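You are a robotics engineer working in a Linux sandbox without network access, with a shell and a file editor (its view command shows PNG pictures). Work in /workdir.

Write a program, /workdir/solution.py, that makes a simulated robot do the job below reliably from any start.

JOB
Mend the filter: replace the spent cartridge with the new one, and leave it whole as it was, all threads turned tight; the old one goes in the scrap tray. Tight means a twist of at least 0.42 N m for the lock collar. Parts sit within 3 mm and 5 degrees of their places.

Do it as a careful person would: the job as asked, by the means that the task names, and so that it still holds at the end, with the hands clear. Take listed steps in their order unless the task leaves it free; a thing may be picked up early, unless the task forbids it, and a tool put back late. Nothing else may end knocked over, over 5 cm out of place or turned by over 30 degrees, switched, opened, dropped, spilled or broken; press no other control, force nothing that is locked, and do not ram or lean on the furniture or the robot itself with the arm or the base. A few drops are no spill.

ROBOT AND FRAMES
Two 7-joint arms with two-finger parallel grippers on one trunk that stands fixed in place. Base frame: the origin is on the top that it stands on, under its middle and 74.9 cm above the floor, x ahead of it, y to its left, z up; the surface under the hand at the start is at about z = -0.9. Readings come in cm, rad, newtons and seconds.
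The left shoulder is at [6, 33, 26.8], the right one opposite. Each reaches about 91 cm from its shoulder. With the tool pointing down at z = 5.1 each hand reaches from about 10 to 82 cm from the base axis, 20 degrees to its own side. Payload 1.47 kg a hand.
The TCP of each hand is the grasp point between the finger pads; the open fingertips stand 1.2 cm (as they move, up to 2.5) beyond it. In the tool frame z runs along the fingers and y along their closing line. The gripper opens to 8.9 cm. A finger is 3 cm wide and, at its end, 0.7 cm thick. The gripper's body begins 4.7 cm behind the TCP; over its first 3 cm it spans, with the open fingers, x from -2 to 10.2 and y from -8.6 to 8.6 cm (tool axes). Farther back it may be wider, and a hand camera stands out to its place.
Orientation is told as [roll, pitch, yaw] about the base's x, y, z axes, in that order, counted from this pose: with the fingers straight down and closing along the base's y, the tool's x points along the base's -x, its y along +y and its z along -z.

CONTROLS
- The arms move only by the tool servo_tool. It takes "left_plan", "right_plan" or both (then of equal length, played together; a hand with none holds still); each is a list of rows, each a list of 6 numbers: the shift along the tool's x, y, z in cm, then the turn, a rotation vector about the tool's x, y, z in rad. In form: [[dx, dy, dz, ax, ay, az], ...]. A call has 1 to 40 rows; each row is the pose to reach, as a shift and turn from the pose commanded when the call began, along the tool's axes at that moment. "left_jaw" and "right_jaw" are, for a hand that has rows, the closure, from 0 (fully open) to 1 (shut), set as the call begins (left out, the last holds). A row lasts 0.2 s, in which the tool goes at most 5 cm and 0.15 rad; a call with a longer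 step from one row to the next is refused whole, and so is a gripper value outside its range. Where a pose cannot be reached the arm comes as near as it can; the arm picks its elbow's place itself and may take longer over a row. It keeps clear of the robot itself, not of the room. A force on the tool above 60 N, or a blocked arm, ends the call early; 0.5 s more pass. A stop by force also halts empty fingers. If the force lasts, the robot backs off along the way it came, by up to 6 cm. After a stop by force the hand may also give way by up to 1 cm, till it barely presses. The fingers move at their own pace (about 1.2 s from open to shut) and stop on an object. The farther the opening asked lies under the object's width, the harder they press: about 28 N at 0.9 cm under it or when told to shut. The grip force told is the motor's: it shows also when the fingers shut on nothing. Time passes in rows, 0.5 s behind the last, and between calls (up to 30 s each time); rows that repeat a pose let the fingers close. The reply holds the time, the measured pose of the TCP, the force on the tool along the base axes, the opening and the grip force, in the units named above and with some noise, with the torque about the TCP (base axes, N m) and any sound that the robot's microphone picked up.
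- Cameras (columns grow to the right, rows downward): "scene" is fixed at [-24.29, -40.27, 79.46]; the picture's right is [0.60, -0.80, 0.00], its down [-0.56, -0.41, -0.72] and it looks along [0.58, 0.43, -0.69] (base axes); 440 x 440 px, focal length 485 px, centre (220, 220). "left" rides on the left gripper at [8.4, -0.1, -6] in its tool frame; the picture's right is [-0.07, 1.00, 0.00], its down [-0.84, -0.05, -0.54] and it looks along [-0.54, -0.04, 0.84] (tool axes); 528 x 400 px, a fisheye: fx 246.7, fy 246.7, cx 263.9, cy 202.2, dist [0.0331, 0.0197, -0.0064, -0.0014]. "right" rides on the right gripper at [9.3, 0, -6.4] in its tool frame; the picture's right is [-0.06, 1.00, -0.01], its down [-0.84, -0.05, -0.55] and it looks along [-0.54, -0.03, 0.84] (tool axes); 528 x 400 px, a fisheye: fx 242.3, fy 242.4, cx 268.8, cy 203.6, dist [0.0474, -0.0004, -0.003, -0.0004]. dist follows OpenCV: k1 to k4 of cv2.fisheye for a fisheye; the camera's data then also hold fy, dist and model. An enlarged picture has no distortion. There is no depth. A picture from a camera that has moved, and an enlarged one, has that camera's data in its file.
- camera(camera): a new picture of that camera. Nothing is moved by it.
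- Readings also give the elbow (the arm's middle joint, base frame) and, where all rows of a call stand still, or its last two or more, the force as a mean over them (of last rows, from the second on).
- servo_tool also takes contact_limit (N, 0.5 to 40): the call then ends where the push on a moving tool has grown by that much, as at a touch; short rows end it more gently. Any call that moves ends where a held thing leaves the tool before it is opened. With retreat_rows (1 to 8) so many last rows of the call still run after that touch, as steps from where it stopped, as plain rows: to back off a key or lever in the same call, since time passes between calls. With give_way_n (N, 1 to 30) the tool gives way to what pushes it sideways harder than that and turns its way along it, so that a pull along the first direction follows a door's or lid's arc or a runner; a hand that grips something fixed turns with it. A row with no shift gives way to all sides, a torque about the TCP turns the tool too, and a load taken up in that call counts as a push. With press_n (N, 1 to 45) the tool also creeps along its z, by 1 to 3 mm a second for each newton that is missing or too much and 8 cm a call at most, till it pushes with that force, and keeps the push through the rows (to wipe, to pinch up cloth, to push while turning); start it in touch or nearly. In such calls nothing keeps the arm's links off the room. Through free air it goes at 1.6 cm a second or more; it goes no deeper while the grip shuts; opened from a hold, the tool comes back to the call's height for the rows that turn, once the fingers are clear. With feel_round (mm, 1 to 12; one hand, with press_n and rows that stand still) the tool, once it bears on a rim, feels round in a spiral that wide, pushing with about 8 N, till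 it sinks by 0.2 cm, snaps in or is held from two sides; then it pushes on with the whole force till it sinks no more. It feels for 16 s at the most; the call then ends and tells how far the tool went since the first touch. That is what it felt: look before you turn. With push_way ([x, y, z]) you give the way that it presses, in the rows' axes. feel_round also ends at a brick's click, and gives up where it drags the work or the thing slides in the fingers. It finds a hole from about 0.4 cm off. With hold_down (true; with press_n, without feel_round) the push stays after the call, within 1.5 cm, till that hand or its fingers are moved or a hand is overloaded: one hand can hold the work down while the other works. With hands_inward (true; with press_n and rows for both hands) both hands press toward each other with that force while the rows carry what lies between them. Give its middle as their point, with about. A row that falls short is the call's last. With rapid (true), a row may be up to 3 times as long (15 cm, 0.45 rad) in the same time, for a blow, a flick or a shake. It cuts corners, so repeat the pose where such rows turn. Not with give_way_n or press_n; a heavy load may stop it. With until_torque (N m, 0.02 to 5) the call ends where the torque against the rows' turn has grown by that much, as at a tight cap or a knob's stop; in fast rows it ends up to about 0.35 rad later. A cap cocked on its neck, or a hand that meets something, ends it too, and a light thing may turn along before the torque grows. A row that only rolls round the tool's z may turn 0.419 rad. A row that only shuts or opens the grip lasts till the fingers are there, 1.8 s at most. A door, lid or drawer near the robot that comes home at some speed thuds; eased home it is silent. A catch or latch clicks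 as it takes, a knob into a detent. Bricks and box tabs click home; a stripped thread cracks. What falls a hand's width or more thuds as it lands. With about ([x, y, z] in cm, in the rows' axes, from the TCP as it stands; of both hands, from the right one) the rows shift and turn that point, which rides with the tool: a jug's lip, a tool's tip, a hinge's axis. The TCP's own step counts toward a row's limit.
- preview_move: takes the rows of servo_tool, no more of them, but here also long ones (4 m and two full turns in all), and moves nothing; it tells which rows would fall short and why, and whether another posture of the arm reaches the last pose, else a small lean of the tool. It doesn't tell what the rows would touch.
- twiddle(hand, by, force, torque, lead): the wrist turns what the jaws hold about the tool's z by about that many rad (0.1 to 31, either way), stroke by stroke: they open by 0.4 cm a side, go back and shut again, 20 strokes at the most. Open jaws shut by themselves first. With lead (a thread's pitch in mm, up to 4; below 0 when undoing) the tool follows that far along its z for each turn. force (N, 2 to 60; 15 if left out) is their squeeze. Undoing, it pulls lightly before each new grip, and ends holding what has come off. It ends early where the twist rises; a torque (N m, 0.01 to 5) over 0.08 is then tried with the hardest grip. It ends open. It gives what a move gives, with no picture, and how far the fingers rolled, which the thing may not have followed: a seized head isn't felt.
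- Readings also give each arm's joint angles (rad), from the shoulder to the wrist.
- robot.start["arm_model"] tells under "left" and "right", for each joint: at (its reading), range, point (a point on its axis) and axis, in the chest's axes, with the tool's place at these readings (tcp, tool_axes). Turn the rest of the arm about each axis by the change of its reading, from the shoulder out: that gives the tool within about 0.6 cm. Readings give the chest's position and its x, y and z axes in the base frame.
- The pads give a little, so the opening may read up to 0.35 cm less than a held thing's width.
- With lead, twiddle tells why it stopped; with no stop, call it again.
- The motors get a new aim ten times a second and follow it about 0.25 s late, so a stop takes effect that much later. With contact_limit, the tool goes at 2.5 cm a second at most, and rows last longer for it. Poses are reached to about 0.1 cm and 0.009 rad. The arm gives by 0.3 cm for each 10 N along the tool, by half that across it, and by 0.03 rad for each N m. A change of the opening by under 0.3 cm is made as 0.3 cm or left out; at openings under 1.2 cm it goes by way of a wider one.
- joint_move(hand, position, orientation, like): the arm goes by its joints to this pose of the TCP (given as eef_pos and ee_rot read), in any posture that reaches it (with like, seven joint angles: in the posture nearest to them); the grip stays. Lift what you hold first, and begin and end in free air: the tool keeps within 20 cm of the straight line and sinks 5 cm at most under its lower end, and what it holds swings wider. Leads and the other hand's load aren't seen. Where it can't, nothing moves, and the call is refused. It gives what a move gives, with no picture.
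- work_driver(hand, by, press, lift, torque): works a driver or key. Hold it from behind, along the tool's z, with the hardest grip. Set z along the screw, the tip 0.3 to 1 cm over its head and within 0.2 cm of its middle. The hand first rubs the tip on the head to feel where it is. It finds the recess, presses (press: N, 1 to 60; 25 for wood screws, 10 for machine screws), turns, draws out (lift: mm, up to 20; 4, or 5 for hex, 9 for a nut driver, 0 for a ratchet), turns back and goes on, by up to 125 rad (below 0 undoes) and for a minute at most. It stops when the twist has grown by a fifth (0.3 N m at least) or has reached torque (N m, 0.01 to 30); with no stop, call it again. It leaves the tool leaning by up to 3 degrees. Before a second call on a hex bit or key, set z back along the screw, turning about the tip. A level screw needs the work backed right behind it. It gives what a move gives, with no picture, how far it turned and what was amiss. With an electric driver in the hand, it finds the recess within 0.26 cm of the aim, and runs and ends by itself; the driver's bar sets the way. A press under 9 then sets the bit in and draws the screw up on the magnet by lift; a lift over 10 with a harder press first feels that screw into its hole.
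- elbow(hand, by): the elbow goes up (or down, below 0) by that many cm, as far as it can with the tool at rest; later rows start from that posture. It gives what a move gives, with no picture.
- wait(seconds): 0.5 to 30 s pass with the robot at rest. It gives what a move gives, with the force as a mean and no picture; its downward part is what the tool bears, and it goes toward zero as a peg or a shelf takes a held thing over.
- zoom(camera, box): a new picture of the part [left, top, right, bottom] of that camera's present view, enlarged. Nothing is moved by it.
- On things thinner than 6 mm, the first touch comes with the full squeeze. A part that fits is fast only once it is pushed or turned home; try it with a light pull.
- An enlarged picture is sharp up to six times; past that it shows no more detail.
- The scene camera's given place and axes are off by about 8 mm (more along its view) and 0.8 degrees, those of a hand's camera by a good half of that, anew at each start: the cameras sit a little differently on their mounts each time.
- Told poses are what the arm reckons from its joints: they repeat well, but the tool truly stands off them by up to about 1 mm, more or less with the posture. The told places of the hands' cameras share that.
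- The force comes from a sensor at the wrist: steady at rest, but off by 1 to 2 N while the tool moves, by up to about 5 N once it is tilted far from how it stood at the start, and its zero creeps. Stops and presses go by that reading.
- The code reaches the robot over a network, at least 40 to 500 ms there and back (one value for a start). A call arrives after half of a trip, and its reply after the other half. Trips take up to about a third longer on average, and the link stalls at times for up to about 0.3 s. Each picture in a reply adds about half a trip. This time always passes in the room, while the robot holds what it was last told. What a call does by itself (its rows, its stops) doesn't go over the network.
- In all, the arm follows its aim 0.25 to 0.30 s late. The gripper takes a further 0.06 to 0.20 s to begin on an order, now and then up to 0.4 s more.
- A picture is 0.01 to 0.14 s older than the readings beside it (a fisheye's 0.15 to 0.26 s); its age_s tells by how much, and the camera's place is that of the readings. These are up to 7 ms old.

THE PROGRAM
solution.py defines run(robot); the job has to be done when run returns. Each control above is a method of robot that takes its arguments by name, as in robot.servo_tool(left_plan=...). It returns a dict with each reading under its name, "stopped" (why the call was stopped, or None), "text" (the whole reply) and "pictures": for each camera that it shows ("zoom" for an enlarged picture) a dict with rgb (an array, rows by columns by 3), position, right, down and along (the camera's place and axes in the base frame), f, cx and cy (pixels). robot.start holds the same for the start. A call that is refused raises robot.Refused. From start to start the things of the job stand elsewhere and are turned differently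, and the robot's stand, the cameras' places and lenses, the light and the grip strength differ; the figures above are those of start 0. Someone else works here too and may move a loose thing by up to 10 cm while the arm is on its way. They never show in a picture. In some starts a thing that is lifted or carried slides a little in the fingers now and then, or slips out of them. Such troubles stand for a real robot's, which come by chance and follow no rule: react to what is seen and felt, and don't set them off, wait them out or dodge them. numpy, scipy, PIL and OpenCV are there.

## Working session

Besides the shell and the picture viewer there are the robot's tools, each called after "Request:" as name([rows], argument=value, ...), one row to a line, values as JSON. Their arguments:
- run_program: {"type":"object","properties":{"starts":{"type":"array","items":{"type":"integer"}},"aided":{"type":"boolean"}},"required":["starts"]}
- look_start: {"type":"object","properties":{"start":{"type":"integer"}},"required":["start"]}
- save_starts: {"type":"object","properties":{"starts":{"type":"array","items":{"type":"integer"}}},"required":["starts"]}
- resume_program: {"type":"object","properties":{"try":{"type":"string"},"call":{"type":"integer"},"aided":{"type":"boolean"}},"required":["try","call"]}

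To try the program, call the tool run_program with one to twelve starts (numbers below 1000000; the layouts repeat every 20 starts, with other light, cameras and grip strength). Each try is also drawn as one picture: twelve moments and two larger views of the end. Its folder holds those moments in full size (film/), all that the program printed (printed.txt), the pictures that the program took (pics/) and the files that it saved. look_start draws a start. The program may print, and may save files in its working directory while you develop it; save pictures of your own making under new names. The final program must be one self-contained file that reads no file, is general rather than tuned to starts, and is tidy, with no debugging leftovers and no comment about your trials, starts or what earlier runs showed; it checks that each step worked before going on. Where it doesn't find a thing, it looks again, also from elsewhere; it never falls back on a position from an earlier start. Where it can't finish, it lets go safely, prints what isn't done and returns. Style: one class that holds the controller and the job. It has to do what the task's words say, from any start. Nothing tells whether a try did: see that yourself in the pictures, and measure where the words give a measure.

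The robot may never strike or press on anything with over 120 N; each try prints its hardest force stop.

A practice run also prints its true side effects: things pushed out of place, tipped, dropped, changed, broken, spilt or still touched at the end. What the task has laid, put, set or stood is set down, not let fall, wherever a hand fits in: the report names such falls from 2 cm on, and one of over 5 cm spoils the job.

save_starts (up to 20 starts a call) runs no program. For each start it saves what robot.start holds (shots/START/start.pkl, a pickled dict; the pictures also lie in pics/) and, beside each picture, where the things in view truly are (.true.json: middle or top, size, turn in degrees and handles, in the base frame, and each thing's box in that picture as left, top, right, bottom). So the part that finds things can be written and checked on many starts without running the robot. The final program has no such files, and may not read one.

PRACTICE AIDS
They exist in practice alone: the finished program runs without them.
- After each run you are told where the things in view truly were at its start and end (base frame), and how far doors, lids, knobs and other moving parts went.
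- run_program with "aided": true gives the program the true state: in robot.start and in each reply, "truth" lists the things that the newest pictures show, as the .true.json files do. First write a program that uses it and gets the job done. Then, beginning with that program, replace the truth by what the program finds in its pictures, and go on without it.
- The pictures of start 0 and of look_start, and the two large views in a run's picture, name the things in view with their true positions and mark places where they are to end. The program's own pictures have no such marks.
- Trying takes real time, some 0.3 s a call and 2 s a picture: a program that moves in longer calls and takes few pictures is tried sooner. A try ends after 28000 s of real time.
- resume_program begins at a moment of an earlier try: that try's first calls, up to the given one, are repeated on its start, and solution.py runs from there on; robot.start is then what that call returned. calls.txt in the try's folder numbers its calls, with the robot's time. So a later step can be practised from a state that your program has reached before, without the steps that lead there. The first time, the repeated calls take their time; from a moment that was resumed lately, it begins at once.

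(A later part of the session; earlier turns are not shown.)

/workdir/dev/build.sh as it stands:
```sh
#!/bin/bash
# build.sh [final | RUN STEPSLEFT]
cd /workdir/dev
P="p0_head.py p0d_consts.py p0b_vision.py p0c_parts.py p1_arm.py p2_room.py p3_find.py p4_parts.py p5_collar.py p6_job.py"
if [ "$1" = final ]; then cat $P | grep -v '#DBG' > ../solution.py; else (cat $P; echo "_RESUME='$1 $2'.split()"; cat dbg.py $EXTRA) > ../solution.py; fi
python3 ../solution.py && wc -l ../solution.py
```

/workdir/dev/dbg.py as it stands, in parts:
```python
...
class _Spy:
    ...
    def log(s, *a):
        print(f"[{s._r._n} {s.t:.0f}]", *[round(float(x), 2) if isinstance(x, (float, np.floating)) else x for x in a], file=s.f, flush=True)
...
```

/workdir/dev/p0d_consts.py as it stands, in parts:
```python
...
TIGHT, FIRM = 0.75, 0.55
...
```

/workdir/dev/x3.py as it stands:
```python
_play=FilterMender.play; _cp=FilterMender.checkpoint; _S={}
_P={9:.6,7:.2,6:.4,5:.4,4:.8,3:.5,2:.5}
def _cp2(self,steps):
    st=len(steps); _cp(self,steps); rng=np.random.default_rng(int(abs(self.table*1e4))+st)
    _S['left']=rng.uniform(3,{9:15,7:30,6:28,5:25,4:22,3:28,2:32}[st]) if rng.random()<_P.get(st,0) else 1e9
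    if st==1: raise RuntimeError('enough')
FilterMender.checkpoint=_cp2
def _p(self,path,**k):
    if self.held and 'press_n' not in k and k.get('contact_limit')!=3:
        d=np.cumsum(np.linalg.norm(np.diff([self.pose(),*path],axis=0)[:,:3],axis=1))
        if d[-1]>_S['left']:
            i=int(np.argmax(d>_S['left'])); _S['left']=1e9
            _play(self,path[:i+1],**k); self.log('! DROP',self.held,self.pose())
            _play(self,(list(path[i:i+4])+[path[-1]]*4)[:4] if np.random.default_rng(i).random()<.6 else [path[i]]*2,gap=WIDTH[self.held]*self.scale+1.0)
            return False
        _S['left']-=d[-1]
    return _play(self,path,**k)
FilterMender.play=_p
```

```bash
cd /workdir && sed -n '/== 4 /,/== 3 /p' runs/031_start90/log.txt | cut -c1-170 | tail -22 | grep -v "short"; for s in 90 91; do sed -n '/== 2 /,/== 1 /p' runs/031_start$s/log.txt | cut -c1-170 | tail -n +6; done
```

```text
[182 335]    gripped [37.66 -8.82  5.51] F [-0.2 -1.   0.2] gap 3.92 23.9 REL (array([-0.1 ,  0.  , -0.19]), 0)
[183 337]       T new cartridge [37.8, -8.9, 7.1] tilt 0 [2.4, 11.8]
[185 338]    carry [37.7  -8.83  8.01] F [ 0.1 -0.7 -1.4] gap 3.92 23.9 REL (array([-0.07, -0.01, -0.19]), 0)
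[186 341]       T new cartridge [31.0, -3.4, 13.2] tilt 0 [8.5, 17.9]
[187 341]    carried [30.92 -3.36 14.73] F [ 0.  -0.2 -1. ] gap 3.88 23.1 REL (array([-0.03,  0.  ,  0.43]), 0)
[189 346]       T new cartridge [31.1, -3.3, 8.8] tilt 0 [4.1, 13.6]
[190 346]    lowered [30.97 -3.29 10.37] F [-0.1 -0.7  0.3] gap 3.88 23.9 REL (array([-0.06,  0.05,  0.47]), 0)
[190 346]   left 0.52
[192 351]   pressed 6 [0.   0.04 0.52 0.   0.  ] [ 0.  -1.2  4.4]
[193 356]   pressed 25 [-0.01  0.03  0.5   0.01  0.  ] [ 0.4 -0.9 24.2]
[194 360]   pressed 42 [-0.07 -0.05 -0.97 -0.    0.01] [ 2.3  2.9 38.9]
[195 365]       T new cartridge [31.1, -3.9, 9.0] tilt 8 [4.0, 14.1]
[195 365]   pressed 2 [ 0.05 -0.55 -0.79 -0.02 -0.08] [ 0.3 -4.1  1.3]
[196 365]    seated [31.01 -3.87  9.06] F [ 0.3 -4.1  1.3] gap 3.88 22.9 REL (array([-0.04,  0.01, -1.04]), 8)
[197 367]       T new cartridge [31.0, -3.3, 8.8] tilt 0 [4.1, 13.6]
[197 367] ! MOVED new cartridge [31.1, -3.9, 9.0] [31.0, -3.3, 8.8] 0 hand [31.01 -3.87  9.06]
[203 376]   top 0.01
[203 376] == 3 put the screen back call 202
[237 428]    carry [ 25.03 -16.77   9.71] F [ 0.1 -0.7 -0.7] gap 4.84 24.8 REL (array([-0.12,  0.  , -0.11]), 0)
[238 432]       T filter bowl [31.1, -3.3, 23.9] tilt 0 [18.4, 29.4]
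[238 432]       T lock collar [31.1, -3.3, 18.3] tilt 0 [17.2, 19.4]
[239 432]    carried [31.07 -3.32 25.74] F [ 0.1 -0.6 -0.6] gap 4.84 25.1 REL (array([-0.06,  0.04, -0.18]), 0)
[241 441]       T new cartridge [30.9, -3.3, 8.9] tilt 2 [4.1, 13.7]
[241 441]       T sediment screen [30.7, -3.2, 12.4] tilt 2 [10.8, 14.1]
[241 441]       T filter bowl [30.7, -3.2, 11.1] tilt 5 [5.4, 16.8]
[241 441]       T lock collar [31.0, -3.4, 6.2] tilt 0 [5.2, 7.3]
[241 441]   short [31.05 -3.37 12.71  2.67  0.  ] [31.11 -3.4  13.3   2.67 -0.  ] stopped in row 38 (right hand): TOUCH
[242 441]    lowered [31.11 -3.4  13.3 ] F [-0.1 -0.8  0.7] gap 4.76 23.2 REL (array([ 0.41, -0.01,  0.18]), 5)
[242 441]   left 0.47
[244 446]   pressed 6 [ 0.13  0.    0.46 -0.01 -0.01] [ 0.6 -1.5  5.9]
[245 451]   pressed 2 [ 0.07 -0.1   0.48 -0.   -0.01] [ 0.3 -1.   2.8]
[246 451]    seated [31.12 -3.46 13.31] F [ 0.3 -1.   2.8] gap 4.76 24.0 REL (array([0.43, 0.03, 0.19]), 4)
[247 452]       T new cartridge [31.0, -3.4, 8.8] tilt 0 [4.1, 13.6]
[247 452]       T sediment screen [31.0, -3.4, 12.4] tilt 0 [10.8, 14.0]
[247 452]       T filter bowl [31.0, -3.3, 10.9] tilt 0 [5.4, 16.4]
[252 460]   short [31.01 -3.34 15.79  2.67  0.  ] [31.05 -3.25 18.77  2.68  0.  ] stopped in row 12 (right hand): TOUCH
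[253 461]   top -0.02
[253 461] == 1 screw the lock collar tight call 252
[235 443]    carry [35.21 -4.98  9.63] F [-0.6 -0.3 -0.5] gap 4.56 24.0 REL (array([0.04, 0.12, 0.05]), 0)
[236 447]       T filter bowl [29.1, 8.5, 22.9] tilt 0 [17.6, 28.1]
[236 447]       T lock collar [29.2, 8.6, 17.5] tilt 0 [16.5, 18.6]
[237 447]    carried [29.1   8.49 24.86] F [-0.4  0.2 -0.3] gap 4.56 24.2 REL (array([ 0.03, -0.  , -0.02]), 0)
[239 457]       T new cartridge [29.4, 8.3, 8.6] tilt 3 [4.0, 13.3]
[239 457]       T sediment screen [29.6, 8.3, 12.0] tilt 3 [10.4, 13.7]
[239 457]       T filter bowl [29.7, 8.3, 10.8] tilt 6 [5.3, 16.4]
[239 457]       T lock collar [29.2, 8.4, 6.1] tilt 0 [5.1, 7.1]
[239 457]   short [29.17  8.47 12.25 -0.14  0.  ] [29.09  8.43 12.55 -0.14  0.  ] stopped in row 40 (right hand): TOUCH
[240 457]    lowered [29.09  8.43 12.55] F [-1.3  0.1 -0.4] gap 4.61 25.0 REL (array([ 0.66,  0.05, -0.23]), 6)
[240 457]   left 0.03
[242 463]       T new cartridge [29.2, 8.3, 8.6] tilt 1 [4.0, 13.2]
[242 463]       T filter bowl [29.4, 8.3, 10.6] tilt 2 [5.2, 16.0]
[242 463]   short [29.09  8.43 12.55 -0.14  0.  ] [28.72  8.44 12.23 -0.14 -0.07] None
[242 463]   pressed 6 [-0.45 -0.03 -0.29 -0.   -0.07] [-0.9  0.9  3.3]
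[243 468]   pressed 2 [-0.49 -0.04 -0.27 -0.   -0.06] [-0.4  0.5  0.5]
[244 468]    seated [28.68  8.43 12.25] F [-0.4  0.5  0.5] gap 4.61 24.7 REL (array([ 0.57,  0.13, -0.29]), 3)
[245 470]       T filter bowl [29.1, 8.4, 10.5] tilt 0 [5.3, 15.7]
[250 478]   short [29.13  8.47 15.23 -0.14  0.  ] [29.12  8.41 18.23 -0.14  0.  ] stopped in row 12 (right hand): TOUCH
[251 479]   top 0.0
[251 479] == 1 screw the lock collar tight call 250
```

```bash
cd /workdir && cp -r dev bak2 && EXTRA=x3.py dev/build.sh
```

```text
1205 ../solution.py
```

Request:
run_program(starts=[92,93,94,95,96,97,98,99], aided=true)

```text
start 92: the program ran to its end; ended at 677 s after 391 calls; force stops 0; side effects: none; picture: runs/032_start92/film.png
truly, at the start (base frame, cm): new cartridge middle [42.3, -13.2, 4.3], turned 95.0 degrees; filter bowl middle [33.7, -2.7, 10.4], turned -83.0 degrees; lock collar middle [33.7, -2.7, 5.0], turned -83.0 degrees; scrap top [25.2, 15.3, 0.2], turned -68.0 degrees; scrap tray middle [25.2, 15.3, 1.3], turned -68.0 degrees; leaflet middle [65.9, 5.9, 13.0], turned -75.0 degrees
truly, at the end (base frame, cm): new cartridge middle [33.6, -2.7, 8.4], turned 98.0 degrees; filter bowl middle [33.6, -2.7, 10.4], turned -83.0 degrees; lock collar middle [33.7, -2.7, 5.9], turned 166.0 degrees; spent cartridge middle [23.4, 17.5, 2.1], turned 75.0 degrees; scrap top [24.0, 18.8, 0.2], turned -56.0 degrees; scrap tray middle [24.0, 18.8, 1.3], turned -56.0 degrees; leaflet middle [65.9, 5.9, 13.0], turned -75.0 degrees
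Stopped: enough. Not done: screw the lock collar tight.

start 93: the program ran to its end; ended at 559 s after 304 calls; force stops 0; side effects: none; picture: runs/032_start93/film.png
truly, at the start (base frame, cm): new cartridge middle [30.1, -14.1, 3.8], turned -160.0 degrees; filter bowl middle [31.4, 1.4, 9.5], turned -95.0 degrees; lock collar middle [31.4, 1.4, 4.5], turned -95.0 degrees; scrap top [31.6, 24.2, 0.0], turned -84.0 degrees; scrap tray middle [31.6, 24.2, 1.0], turned -84.0 degrees; leaflet middle [66.9, 7.2, 12.2], turned -88.0 degrees
truly, at the end (base frame, cm): new cartridge middle [31.3, 1.4, 7.7], turned -163.0 degrees; filter bowl middle [31.3, 1.3, 9.5], turned -121.0 degrees; lock collar middle [31.4, 1.4, 5.4], turned -31.0 degrees; spent cartridge middle [31.8, 24.4, 4.2], turned -91.0 degrees; scrap top [31.6, 24.2, 0.0], turned -84.0 degrees; scrap tray middle [31.6, 24.2, 1.0], turned -84.0 degrees; leaflet middle [66.9, 7.2, 12.2], turned -88.0 degrees
Stopped: enough. Not done: screw the lock collar tight.

start 94: the program ran to its end; ended at 808 s after 470 calls; force stops 0; side effects: sf screen was dropped, not set down; picture: runs/032_start94/film.png
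truly, at the start (base frame, cm): new cartridge middle [26.4, -28.7, 3.6], turned 150.0 degrees; filter bowl middle [32.9, -8.3, 9.4], turned -93.0 degrees; lock collar middle [32.9, -8.3, 4.3], turned -93.0 degrees; scrap top [23.6, 6.7, -0.3], turned -120.0 degrees; scrap tray middle [23.6, 6.7, 0.7], turned -120.0 degrees; leaflet middle [68.6, -18.9, 13.3], turned -92.0 degrees
truly, at the end (base frame, cm): new cartridge middle [32.9, -8.3, 7.5], turned -21.0 degrees; sediment screen middle [36.4, -4.8, 1.4], turned -99.0 degrees; filter bowl middle [38.9, -21.7, 4.3], turned -91.0 degrees; lock collar middle [39.0, -21.7, 0.3], turned -2.0 degrees; spent cartridge middle [23.8, 6.6, 4.0], turned -103.0 degrees; scrap top [23.6, 6.7, -0.3], turned -120.0 degrees; leaflet middle [68.6, -18.9, 13.3], turned -92.0 degrees
Stopped: the screen couldn't be put in its place. Not done: put the screen back; put the bowl back; screw the lock collar tight.

start 95: the program ran to its end; ended at 724 s after 357 calls; force stops 0; side effects: none; picture: runs/032_start95/film.png
truly, at the start (base frame, cm): new cartridge middle [29.5, -17.9, 3.9], turned -71.0 degrees; filter bowl middle [26.9, -9.7, 9.7], turned -75.0 degrees; lock collar middle [26.9, -9.7, 4.6], turned -75.0 degrees; scrap top [19.5, 12.0, -0.1], turned -81.0 degrees; leaflet middle [56.3, -3.0, 13.4], turned -65.0 degrees
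truly, at the end (base frame, cm): new cartridge middle [26.8, -9.8, 7.8], turned 54.0 degrees; filter bowl middle [26.9, -9.7, 9.7], turned 54.0 degrees; lock collar middle [26.9, -9.7, 5.4], turned 33.0 degrees; spent cartridge middle [19.8, 12.2, 4.2], turned -76.0 degrees; scrap top [19.5, 12.0, -0.1], turned -81.0 degrees; leaflet middle [56.3, -3.0, 13.4], turned -65.0 degrees; scrap tray middle [19.5, 12.0, 1.0], turned -81.0 degrees
Stopped: enough. Not done: screw the lock collar tight.

start 96: the program ran to its end; ended at 602 s after 378 calls; force stops 0; side effects: none; picture: runs/032_start96/film.png
truly, at the start (base frame, cm): new cartridge middle [39.9, 3.0, 4.5], turned 24.0 degrees; filter bowl middle [32.2, 1.5, 10.8], turned -100.0 degrees; lock collar middle [32.2, 1.5, 5.3], turned -100.0 degrees; scrap top [37.0, 23.8, 0.2], turned -73.0 degrees; leaflet middle [58.2, -15.0, 12.5], turned -107.0 degrees; scrap tray middle [37.0, 23.8, 1.3], turned -73.0 degrees
truly, at the end (base frame, cm): new cartridge middle [39.9, 3.0, 4.5], turned 24.0 degrees; sediment screen middle [18.6, 7.6, 1.4], turned -91.0 degrees; filter bowl middle [26.2, -11.9, 5.3], turned -107.0 degrees; lock collar middle [26.2, -11.9, 0.9], turned 8.0 degrees; spent cartridge middle [38.4, 15.3, 1.8], turned -51.0 degrees; scrap top [36.8, 36.4, 0.2], turned -96.0 degrees; scrap tray middle [36.8, 36.4, 1.3], turned -96.0 degrees; leaflet middle [58.2, -15.0, 12.5], turned -107.0 degrees
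Stopped: the spent cartridge couldn't be put in its place. Not done: put the spent cartridge in the scrap tray; put the new cartridge in; put the screen back; put the bowl back; screw the lock collar tight.

start 97: the program ran to its end; ended at 605 s after 332 calls; force stops 0; side effects: none; picture: runs/032_start97/film.png
truly, at the start (base frame, cm): new cartridge middle [17.6, -16.1, 3.5], turned -148.0 degrees; filter bowl middle [29.1, -3.7, 9.2], turned -96.0 degrees; lock collar middle [29.1, -3.7, 4.2], turned -96.0 degrees; scrap top [31.8, 12.8, -0.3], turned -93.0 degrees; scrap tray middle [31.8, 12.8, 0.7], turned -93.0 degrees; leaflet middle [58.2, -9.5, 13.2], turned -110.0 degrees
truly, at the end (base frame, cm): new cartridge middle [29.1, -3.7, 7.3], turned -152.0 degrees; sediment screen middle [2.0, -22.5, 0.7], turned 110.0 degrees; filter bowl middle [29.1, -18.6, 4.2], turned -98.0 degrees; lock collar middle [29.2, -18.7, 0.3], turned 12.0 degrees; scrap top [31.9, 12.9, -0.3], turned -93.0 degrees; scrap tray middle [31.9, 12.9, 0.7], turned -93.0 degrees
Stopped: the hand doesn't get over the screen. Not done: put the screen back; put the bowl back; screw the lock collar tight.

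start 98: the program ran to its end; ended at 936 s after 546 calls; force stops 0; side effects: none; picture: runs/032_start98/film.png
truly, at the start (base frame, cm): new cartridge middle [13.5, -3.2, 3.7], turned 137.0 degrees; filter bowl middle [20.4, -0.3, 9.6], turned -94.0 degrees; lock collar middle [20.4, -0.3, 4.4], turned -94.0 degrees; scrap top [34.9, 10.3, -0.2], turned -85.0 degrees; scrap tray middle [34.9, 10.3, 0.8], turned -85.0 degrees; leaflet middle [53.8, -1.1, 11.8], turned -101.0 degrees
truly, at the end (base frame, cm): new cartridge middle [20.4, -0.3, 7.7], turned -72.0 degrees; sediment screen middle [41.4, -28.4, 0.9], turned -84.0 degrees; filter bowl middle [19.0, 13.3, 4.4], turned -95.0 degrees; lock collar middle [18.9, 13.3, 0.4], turned 60.0 degrees; spent cartridge middle [35.1, 10.1, 4.1], turned -96.0 degrees; scrap top [34.9, 10.3, -0.2], turned -85.0 degrees; leaflet middle [53.8, -1.1, 11.8], turned -101.0 degrees
Stopped: the screen wasn't found. Not done: put the screen back; put the bowl back; screw the lock collar tight.

start 99: the program ran to its end; ended at 783 s after 460 calls; force stops 0; side effects: none; picture: runs/032_start99/film.png
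truly, at the start (base frame, cm): new cartridge middle [30.3, -11.7, 3.6], turned 28.0 degrees; filter bowl middle [24.7, 0.8, 9.5], turned -99.0 degrees; lock collar middle [24.7, 0.8, 4.3], turned -99.0 degrees; scrap top [14.5, 13.4, -0.3], turned -105.0 degrees; leaflet middle [50.7, -13.9, 12.9], turned -98.0 degrees; scrap tray middle [14.5, 13.4, 0.8], turned -105.0 degrees
truly, at the end (base frame, cm): new cartridge middle [24.7, 0.8, 7.6], turned 57.0 degrees; filter bowl middle [24.7, 0.8, 9.5], turned -76.0 degrees; lock collar middle [24.7, 0.8, 5.4], turned 169.0 degrees; spent cartridge middle [14.7, 13.3, 4.0], turned -80.0 degrees; scrap top [14.5, 13.4, -0.3], turned -105.0 degrees; scrap tray middle [14.5, 13.4, 0.8], turned -105.0 degrees; leaflet middle [51.6, -14.0, 12.9], turned -98.0 degrees
Stopped: enough. Not done: screw the lock collar tight.
```

```bash
cd /workdir && cat > dev/sum2.py <<'E'
import sys,glob
for d in sorted(glob.glob(f'/workdir/runs/{sys.argv[1]}*'),key=lambda d:int(d.split('start')[1])):
    o=d.split('start')[1]+': '
    for l in open(d+'/log.txt'):
        b=l.split(']',1)[-1].strip()
        if b.startswith('=='): o+=' |'+b.split()[1]
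        for k,c in (('! DROP','D'),('! MISSED','m'),('! TIGHT','t'),('gripped','g'),('LOST','L'),('Traceback','!!!')):
            if b.startswith(k): o+=c
        if b.startswith('LOST') and 'REL (' in b: o+='('+b.split(',')[-1].strip()
    print(o[:4]+o[o.index('|9'):])
E
python3 dev/sum2.py 032; sed -n '/== 3 /,$p' runs/032_start94/log.txt | grep -v "TIGHT\|carr\|left\|elbow" | cut -c1-150 | head -70
```

```text
92: |9gDL(0)g |8 |7g |6gDL(90)g |5gDL(90)g |4gDL(0)mg |3gDL(90)mttgtg |2gDL(0)g |1
93: |9 |8 |7g |6g |5g |4g |3gDL(180)mgtgg |2g |1
94: |9 |8 |7gDL(0)g |6g |5g |4gDL(90)mgg |3gDL(0)mmmmmmm
95: |9g |8 |7g |6g |5g |4gDL(90)mgtg |3g |2gDL(99)mgg |1
96: |9 |8 |7g |6gDL(0)g |5gDL(90)ggggggg
97: |9 |8 |7g |6gDL(90)gt |5tg |4g |3gDL(90)tttttttttttttttttttttttttttttt
98: |9gDL(90)ttmttgt |8 |7g |6gDL(180)gt |5g |4ggDL(90)mttggg |3gDL(0)
99: |9gDL(0)g |8 |7g |6gDLttttgt |5g |4gDL(90)mgg |3gg |2gDL(0)mg |1
[248 470] == 3 put the screen back call 247
[250 473]   fit screen 56 0.26 [43.53  2.14 -0.7 ] [-0.    0.    0.98]
[250 473]   bore -0.01 [-0.    0.    0.98]
[254 479]    gripped [43.51  2.14  2.32] F [-0.4 -0.1 -0.2] gap 2.76 23.0 REL (array([-0.04, -0.05, -0.04]), 0)
[255 482]       T sediment screen [43.5, 2.2, 3.3] tilt 0 [1.9, 4.8]
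[258 486]       T sediment screen [36.4, -4.8, 15.6] tilt 0 [14.2, 17.1]
[258 486] ! DROP screen [36.47 -4.76 17.19 -0.3   0.  ]
[259 487]       T sediment screen [36.4, -4.8, 1.4] tilt 0 [-0.1, 2.8]
[259 487]       TEXT heard: thud
[263 491]    LOST [32.95 -8.25 17.17] F [-0.1 -0.1 -0.3] gap 1.77 0.0 REL (array([ 2.28, -4.32, 14.21]), 0)
[268 500] ! MISSED screen [ 0.01 -0.   -0.01 -0.    0.  ] 1.95
[271 502]   fit screen 61 -1.0 None None
[272 502]   fit screen 62 -1.0 None None
[274 510]   fit screen 63 -1.0 None None
[275 510]   fit screen 64 -1.0 None None
[278 516]   fit screen 65 0.05 [37.3  -4.8   0.72] [ 0.98 -0.07  0.  ]
[279 516]   fit screen 66 0.06 [37.12 -5.56  0.72] [ 0.86 -0.47  0.  ]
[280 516]   fit screen 67 0.06 [37.19 -5.16  0.72] [ 0.83 -0.52  0.  ]
[282 520]   fit screen 68 0.08 [37.36 -5.52  0.72] [ 0.68 -0.7   0.  ]
[283 520]   fit screen 69 0.09 [37.12 -5.68  0.72] [ 0.7  -0.68  0.  ]
[284 520]   fit screen 70 0.07 [37.25 -5.45  0.72] [ 0.82 -0.54  0.  ]
[286 526]   fit screen 71 -1.0 None None
[287 526]   fit screen 72 -1.0 None None
[289 530]   fit screen 73 -1.0 None None
[290 530]   fit screen 74 -1.0 None None
[292 534]   fit screen 75 -1.0 None None
[293 534]   fit screen 76 -1.0 None None
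[298 546] ! MISSED screen [ 0.    0.01 -0.01  0.    0.  ] 1.95
[301 549]   fit screen 77 -1.0 None None
[302 549]   fit screen 78 -1.0 None None
[304 558]   fit screen 79 -1.0 None None
[305 558]   fit screen 80 -1.0 None None
[308 562]   fit screen 81 0.06 [37.2  -5.19  0.72] [ 0.83 -0.52  0.  ]
[309 562]   fit screen 82 0.08 [37.05 -5.41  0.72] [ 0.87 -0.44  0.  ]
[310 562]   fit screen 83 0.06 [37.21 -5.2   0.72] [ 0.83 -0.52  0.  ]
[312 567]   fit screen 84 0.07 [37.24 -5.42  0.72] [ 0.76 -0.61  0.  ]
[313 567]   fit screen 85 0.1 [37.13 -5.65  0.72] [ 0.68 -0.7   0.  ]
[314 567]   fit screen 86 0.08 [37.33 -5.5   0.72] [ 0.71 -0.67  0.  ]
[316 573]   fit screen 87 -1.0 None None
[317 573]   fit screen 88 -1.0 None None
[319 577]   fit screen 89 -1.0 None None
[320 577]   fit screen 90 -1.0 None None
[322 581]   fit screen 91 -1.0 None None
[323 581]   fit screen 92 -1.0 None None
[327 591] ! MISSED screen [-0.    0.   -0.01 -0.   -0.  ] 1.95
[330 594]   fit screen 93 0.05 [36.36 -3.76  0.72] [-0.17  0.96  0.  ]
[331 594]   fit screen 94 -1.0 None None
[333 604]   fit screen 95 -1.0 None None
[334 604]   fit screen 96 -1.0 None None
[337 609]   fit screen 97 0.05 [37.34 -4.83  0.72] [ 0.97 -0.12  0.  ]
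[338 609]   fit screen 98 0.07 [37.17 -5.55  0.72] [ 0.85 -0.49  0.  ]
[339 609]   fit screen 99 0.06 [37.23 -5.15  0.72] [ 0.82 -0.53  0.  ]
[341 613]   fit screen 100 0.08 [37.23 -5.43  0.72] [ 0.73 -0.65  0.  ]
[342 613]   fit screen 101 0.08 [37.16 -5.67  0.72] [ 0.69 -0.69  0.  ]
[343 613]   fit screen 102 0.07 [37.23 -5.43  0.72] [ 0.81 -0.55  0.  ]
[345 619]   fit screen 103 -1.0 None None
[346 619]   fit screen 104 -1.0 None None
[348 623]   fit screen 105 -1.0 None None
[349 623]   fit screen 106 -1.0 None None
[351 627]   fit screen 107 -1.0 None None
[352 627]   fit screen 108 -1.0 None None
[356 638] ! MISSED screen [ 0.02 -0.01  0.01 -0.    0.  ] 1.92
[359 640]   fit screen 109 -1.0 None None
[360 640]   fit screen 110 -1.0 None None
[362 648]   fit screen 111 -1.0 None None
[363 648]   fit screen 112 -1.0 None None
[366 653]   fit screen 113 0.05 [37.32 -4.88  0.72] [0.98 0.01 0.  ]
[367 653]   fit screen 114 0.07 [37.12 -5.5   0.72] [ 0.85 -0.49  0.  ]
[368 653]   fit screen 115 0.06 [37.24 -5.19  0.72] [ 0.84 -0.5   0.  ]
[370 657]   fit screen 116 0.07 [37.26 -5.42  0.72] [ 0.7  -0.68  0.  ]
```

```bash
cd /workdir && sed -n '/== 5 /,$p' runs/032_start96/log.txt | grep -v "carry\|left\|elbow" | cut -c1-150 | sed -n '4,40p'; echo ----; sed -n '/== 3 /,$p' runs/032_start98/log.txt | grep -v "carry\|left\|elbow" | cut -c1-150 | head -30; echo ---; sed -n '/== 3 /,$p' runs/032_start97/log.txt | grep -v "carry\|left\|elbow" | cut -c1-150 | sed -n '5,30p'
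```

```text
[193 349]       T spent cartridge [34.7, 13.4, 13.7] tilt 0 [9.0, 18.4]
[193 349] ! DROP spent cartridge [34.67 13.42 14.85  2.87 -0.  ]
[194 350]       T spent cartridge [39.1, 18.1, 1.8] tilt 90 [-0.7, 4.3]
[194 350]       T scrap tray [36.8, 36.4, 1.3] tilt 0 [-0.2, 2.7]
[194 350] ! MOVED scrap tray [37.0, 23.8, 1.3] [36.8, 36.4, 1.3] 0 hand [34.69 13.38 14.79]
[194 350]       TEXT heard: thud
[195 353]       T spent cartridge [39.7, 18.0, 1.8] tilt 90 [-0.9, 4.6]
[196 353]    carried [36.64 22.85 14.85] F [0.1 0.3 0.1] gap 4.92 0.1 REL (array([-4.21, -3.84, 11.95]), 90)
[198 354]    LOST [36.64 22.85 14.85] F [0.  0.2 0.2] gap 2.92 0.1 REL (array([-4.21, -3.84, 11.95]), 90)
[200 356]   tray {'middle': array([36.78, 36.25]), 'turn': np.float64(1.4527176230151813), 'half': array([7.01, 5.4 ]), 'top': np.float64(2.9718516655
[201 356]   fit spent cartridge 34 0.23 [38.91 13.55  1.74] [0.19 1.05 0.  ]
[203 361]   fit spent cartridge 35 0.29 [39.05 13.58  1.74] [0.18 1.05 0.  ]
[207 368]    gripped [39.79 17.56  3.56] F [-0.1  0.1  0.4] gap 3.84 23.9 REL (array([-0.21, -0.07, -0.06]), 90)
[208 371]       T spent cartridge [39.8, 18.0, 4.3] tilt 90 [1.5, 7.0]
[211 375]       T spent cartridge [34.4, 31.4, 13.1] tilt 90 [10.3, 15.8]
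[212 375]    carried [34.4  30.92 14.89] F [ 0.3  0.2 -1.3] gap 3.84 23.7 REL (array([-0.16, -0.06, -0.03]), 90)
[214 376]   tray {'middle': array([36.88, 36.42]), 'turn': np.float64(1.4529750175345375), 'half': array([6.81, 5.38]), 'top': np.float64(2.9718516655
[216 379]       T spent cartridge [38.4, 15.4, 7.8] tilt 90 [5.1, 10.6]
[217 379]    carried [38.16 15.06  9.6 ] F [ 0.1  0.1 -1.2] gap 3.84 24.1 REL (array([-0.16, -0.05, -0.02]), 90)
[219 388]       T spent cartridge [38.5, 15.4, 1.8] tilt 90 [-1.0, 4.5]
[219 388]   short [38.18 15.08  2.29  0.68  0.  ] [38.26 15.07  3.58  0.68 -0.  ] stopped in row 35 (right hand): TOUCH
[220 388]    lowered [38.26 15.07  3.58] F [0.4 0.5 0.5] gap 3.84 23.8 REL (array([-0.25, -0.11, -0.04]), 90)
[222 390]       T spent cartridge [38.4, 15.5, 1.8] tilt 90 [-0.9, 4.5]
[225 392]   tray {'middle': array([37.18, 36.08]), 'turn': np.float64(1.454487293559539), 'half': array([7.47, 5.66]), 'top': np.float64(2.97185166553
[226 392]   fit spent cartridge 45 0.3 [34.95 12.65  1.74] [0.84 0.66 0.  ]
[228 395]   fit spent cartridge 46 0.3 [34.91 12.67  1.74] [0.84 0.66 0.  ]
[232 403]    gripped [38.03 15.21  3.53] F [0.1 0.4 0.2] gap 3.84 24.2 REL (array([-0.2 , -0.  , -0.06]), 90)
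[233 405]       T spent cartridge [38.4, 15.5, 4.3] tilt 90 [1.5, 7.0]
[236 410]       T spent cartridge [35.1, 31.1, 13.1] tilt 90 [10.4, 15.9]
[237 410]    carried [34.77 30.72 14.89] F [ 0.2  0.3 -1.2] gap 3.84 24.2 REL (array([-0.18, -0.08,  0.01]), 90)
[239 411]   tray {'middle': array([36.92, 36.45]), 'turn': np.float64(1.4542992743865795), 'half': array([6.81, 5.37]), 'top': np.float64(2.9718516655
[241 414]       T spent cartridge [38.5, 15.4, 7.8] tilt 90 [5.1, 10.6]
[242 414]    carried [38.16 15.04  9.59] F [ 0.1  0.4 -1.3] gap 3.84 24.4 REL (array([-0.18, -0.06,  0.  ]), 90)
[244 422]       T spent cartridge [38.5, 15.4, 1.8] tilt 90 [-0.9, 4.5]
[244 422]   short [38.16 15.06  2.26  0.68  0.  ] [38.2  15.07  3.53  0.68  0.  ] stopped in row 35 (right hand): TOUCH
[245 422]    lowered [38.2  15.07  3.53] F [ 0.2  0.7 -0.1] gap 3.84 24.6 REL (array([-0.23, -0.06, -0.06]), 90)
[250 427]   tray {'middle': array([37.19, 36.22]), 'turn': np.float64(1.452100834906719), 'half': array([7.64, 5.66]), 'top': np.float64(2.97185166553
----
[503 862] == 3 put the screen back call 502
[505 870]   fit screen 90 0.4 [33.32 -6.57  0.85] [-0.27  0.95  0.  ]
[505 870]   bore 0.01 [ 0.27 -0.95 -0.  ]
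[507 873]   fit screen 91 0.41 [33.32 -6.55  0.85] [-0.26  0.95  0.  ]
[507 873]   bore 0.01 [ 0.26 -0.95 -0.  ]
[511 880]    gripped [33.11 -5.71  2.81] F [-1.6  0.9  0.3] gap 2.81 25.3 REL (array([-0.17, -0.01,  0.15]), 90)
[512 882]       T sediment screen [32.9, -5.0, 3.3] tilt 90 [1.2, 5.3]
[515 887]       T sediment screen [32.2, -6.6, 24.4] tilt 79 [22.2, 26.7]
[515 887] ! DROP screen [32.45 -6.85 26.52 -0.94  0.33]
[516 889]       T sediment screen [41.4, -28.4, 0.9] tilt 0 [-0.6, 2.4]
[516 889]       TEXT heard: thud
[518 896]    carried [ 27.22 -15.49   5.53] F [-2.7  1.1  0.1] gap 3.85 0.1 REL (array([-12.76,   8.28, -14.97]), 0)
[520 898]    LOST [ 27.21 -15.49   5.53] F [-2.8  1.2  0.1] gap 1.84 0.2 REL (array([-12.76,   8.29, -14.97]), 0)
[524 905]   fit screen 96 0.0 [ 28.28 -16.83  -0.58] [-0.    0.    0.99]
[525 905]   fit screen 97 -1.0 None None
[528 913]   fit screen 98 0.0 [ 27.47 -14.7   -0.58] [-0.   -0.    0.99]
[529 913]   fit screen 99 -1.0 None None
[531 916]   fit screen 100 0.0 [ 27.13 -17.11  -0.58] [-0.    0.    0.99]
[532 916]   fit screen 101 -1.0 None None
[534 919]   fit screen 102 0.0 [ 26.99 -16.38  -0.58] [-0.    0.    0.99]
[535 919]   fit screen 103 -1.0 None None
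[537 924]   fit screen 104 0.0 [ 25.24 -17.98  -0.58] [0.   0.   0.99]
[538 924]   fit screen 105 -1.0 None None
[540 928]   fit screen 106 0.0 [ 24.72 -13.6   -0.58] [ 0.   -0.    0.99]
[541 928]   fit screen 107 -1.0 None None
[543 932]   fit screen 108 0.0 [ 26.78 -15.89  -0.58] [-0.    0.    0.99]
[544 932]   fit screen 109 -1.0 None None
---
[256 499]       T sediment screen [16.0, -5.2, 3.2] tilt 90 [1.2, 5.1]
[259 504]       T sediment screen [16.0, -5.3, 30.3] tilt 91 [28.4, 32.3]
[259 504] ! DROP screen [16.41 -4.56 32.29  1.09  0.5 ]
[260 505]       T sediment screen [2.0, -22.6, 0.8] tilt 95 [-1.1, 2.7]
[260 505]       TEXT heard: thud
[261 511]       T sediment screen [2.0, -22.5, 0.7] tilt 90 [-1.1, 2.5]
[261 511]   short [ 16.29 -11.46   5.29   1.93  -1.07] [ 16.27 -11.48   6.     1.94  -1.07] None
[263 514]   short [ 16.29 -11.45   5.29   1.93  -1.07] [ 16.31 -11.52   6.04   1.93  -1.07] None
[264 514]    carried [ 16.31 -11.52   6.04] F [1.5 3.6 0. ] gap 3.76 0.0 REL (array([ -7.54, -17.28,  -3.98]), 90)
[266 517]    LOST [ 16.3  -11.52   6.04] F [1.3 3.8 0.1] gap 1.76 0.0 REL (array([ -7.54, -17.27,  -3.98]), 90)
[270 524]   fit screen 49 0.0 [ 17.41 -14.26  -0.79] [-0.   -0.    0.96]
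[271 524]   fit screen 50 0.07 [  3.1  -21.8    0.61] [-0.9  -0.34  0.  ]
[272 524]   fit screen 51 0.25 [  3.16 -21.83   0.61] [-0.91 -0.32  0.  ]
[272 524]   bore 0.01 [ 0.91  0.32 -0.  ]
[273 527] ! TIGHT 4.06 -6.92
[274 532]   short [  3.1  -21.84   6.72   3.49   0.  ] [  8.69 -17.33   7.14   3.24  -0.  ] None
[275 533] ! TIGHT -2.21 -6.92
[276 535]   short [  3.11 -21.85   6.72   3.49   0.  ] [  8.62 -17.31   7.25   3.25   0.  ] None
[277 536] ! TIGHT -2.2 -6.92
[278 537]   short [  3.11 -21.84   6.71   3.49   0.  ] [  8.53 -17.33   7.23   3.25   0.  ] None
[279 537]   fit screen 52 0.16 [  3.12 -22.13   0.61] [-0.9  -0.34  0.  ]
[279 537]   bore -0.09 [ 0.9   0.34 -0.  ]
[280 539] ! TIGHT -2.25 -4.3
[281 543]   short [  3.06 -22.15   6.72   3.5   -1.07] [  3.62 -21.66   7.32   3.48  -0.97] None
[282 544] ! TIGHT -3.98 -4.3
[283 546]   short [  3.06 -22.15   6.71   3.5   -1.07] [  3.61 -21.69   7.33   3.48  -0.97] None
```

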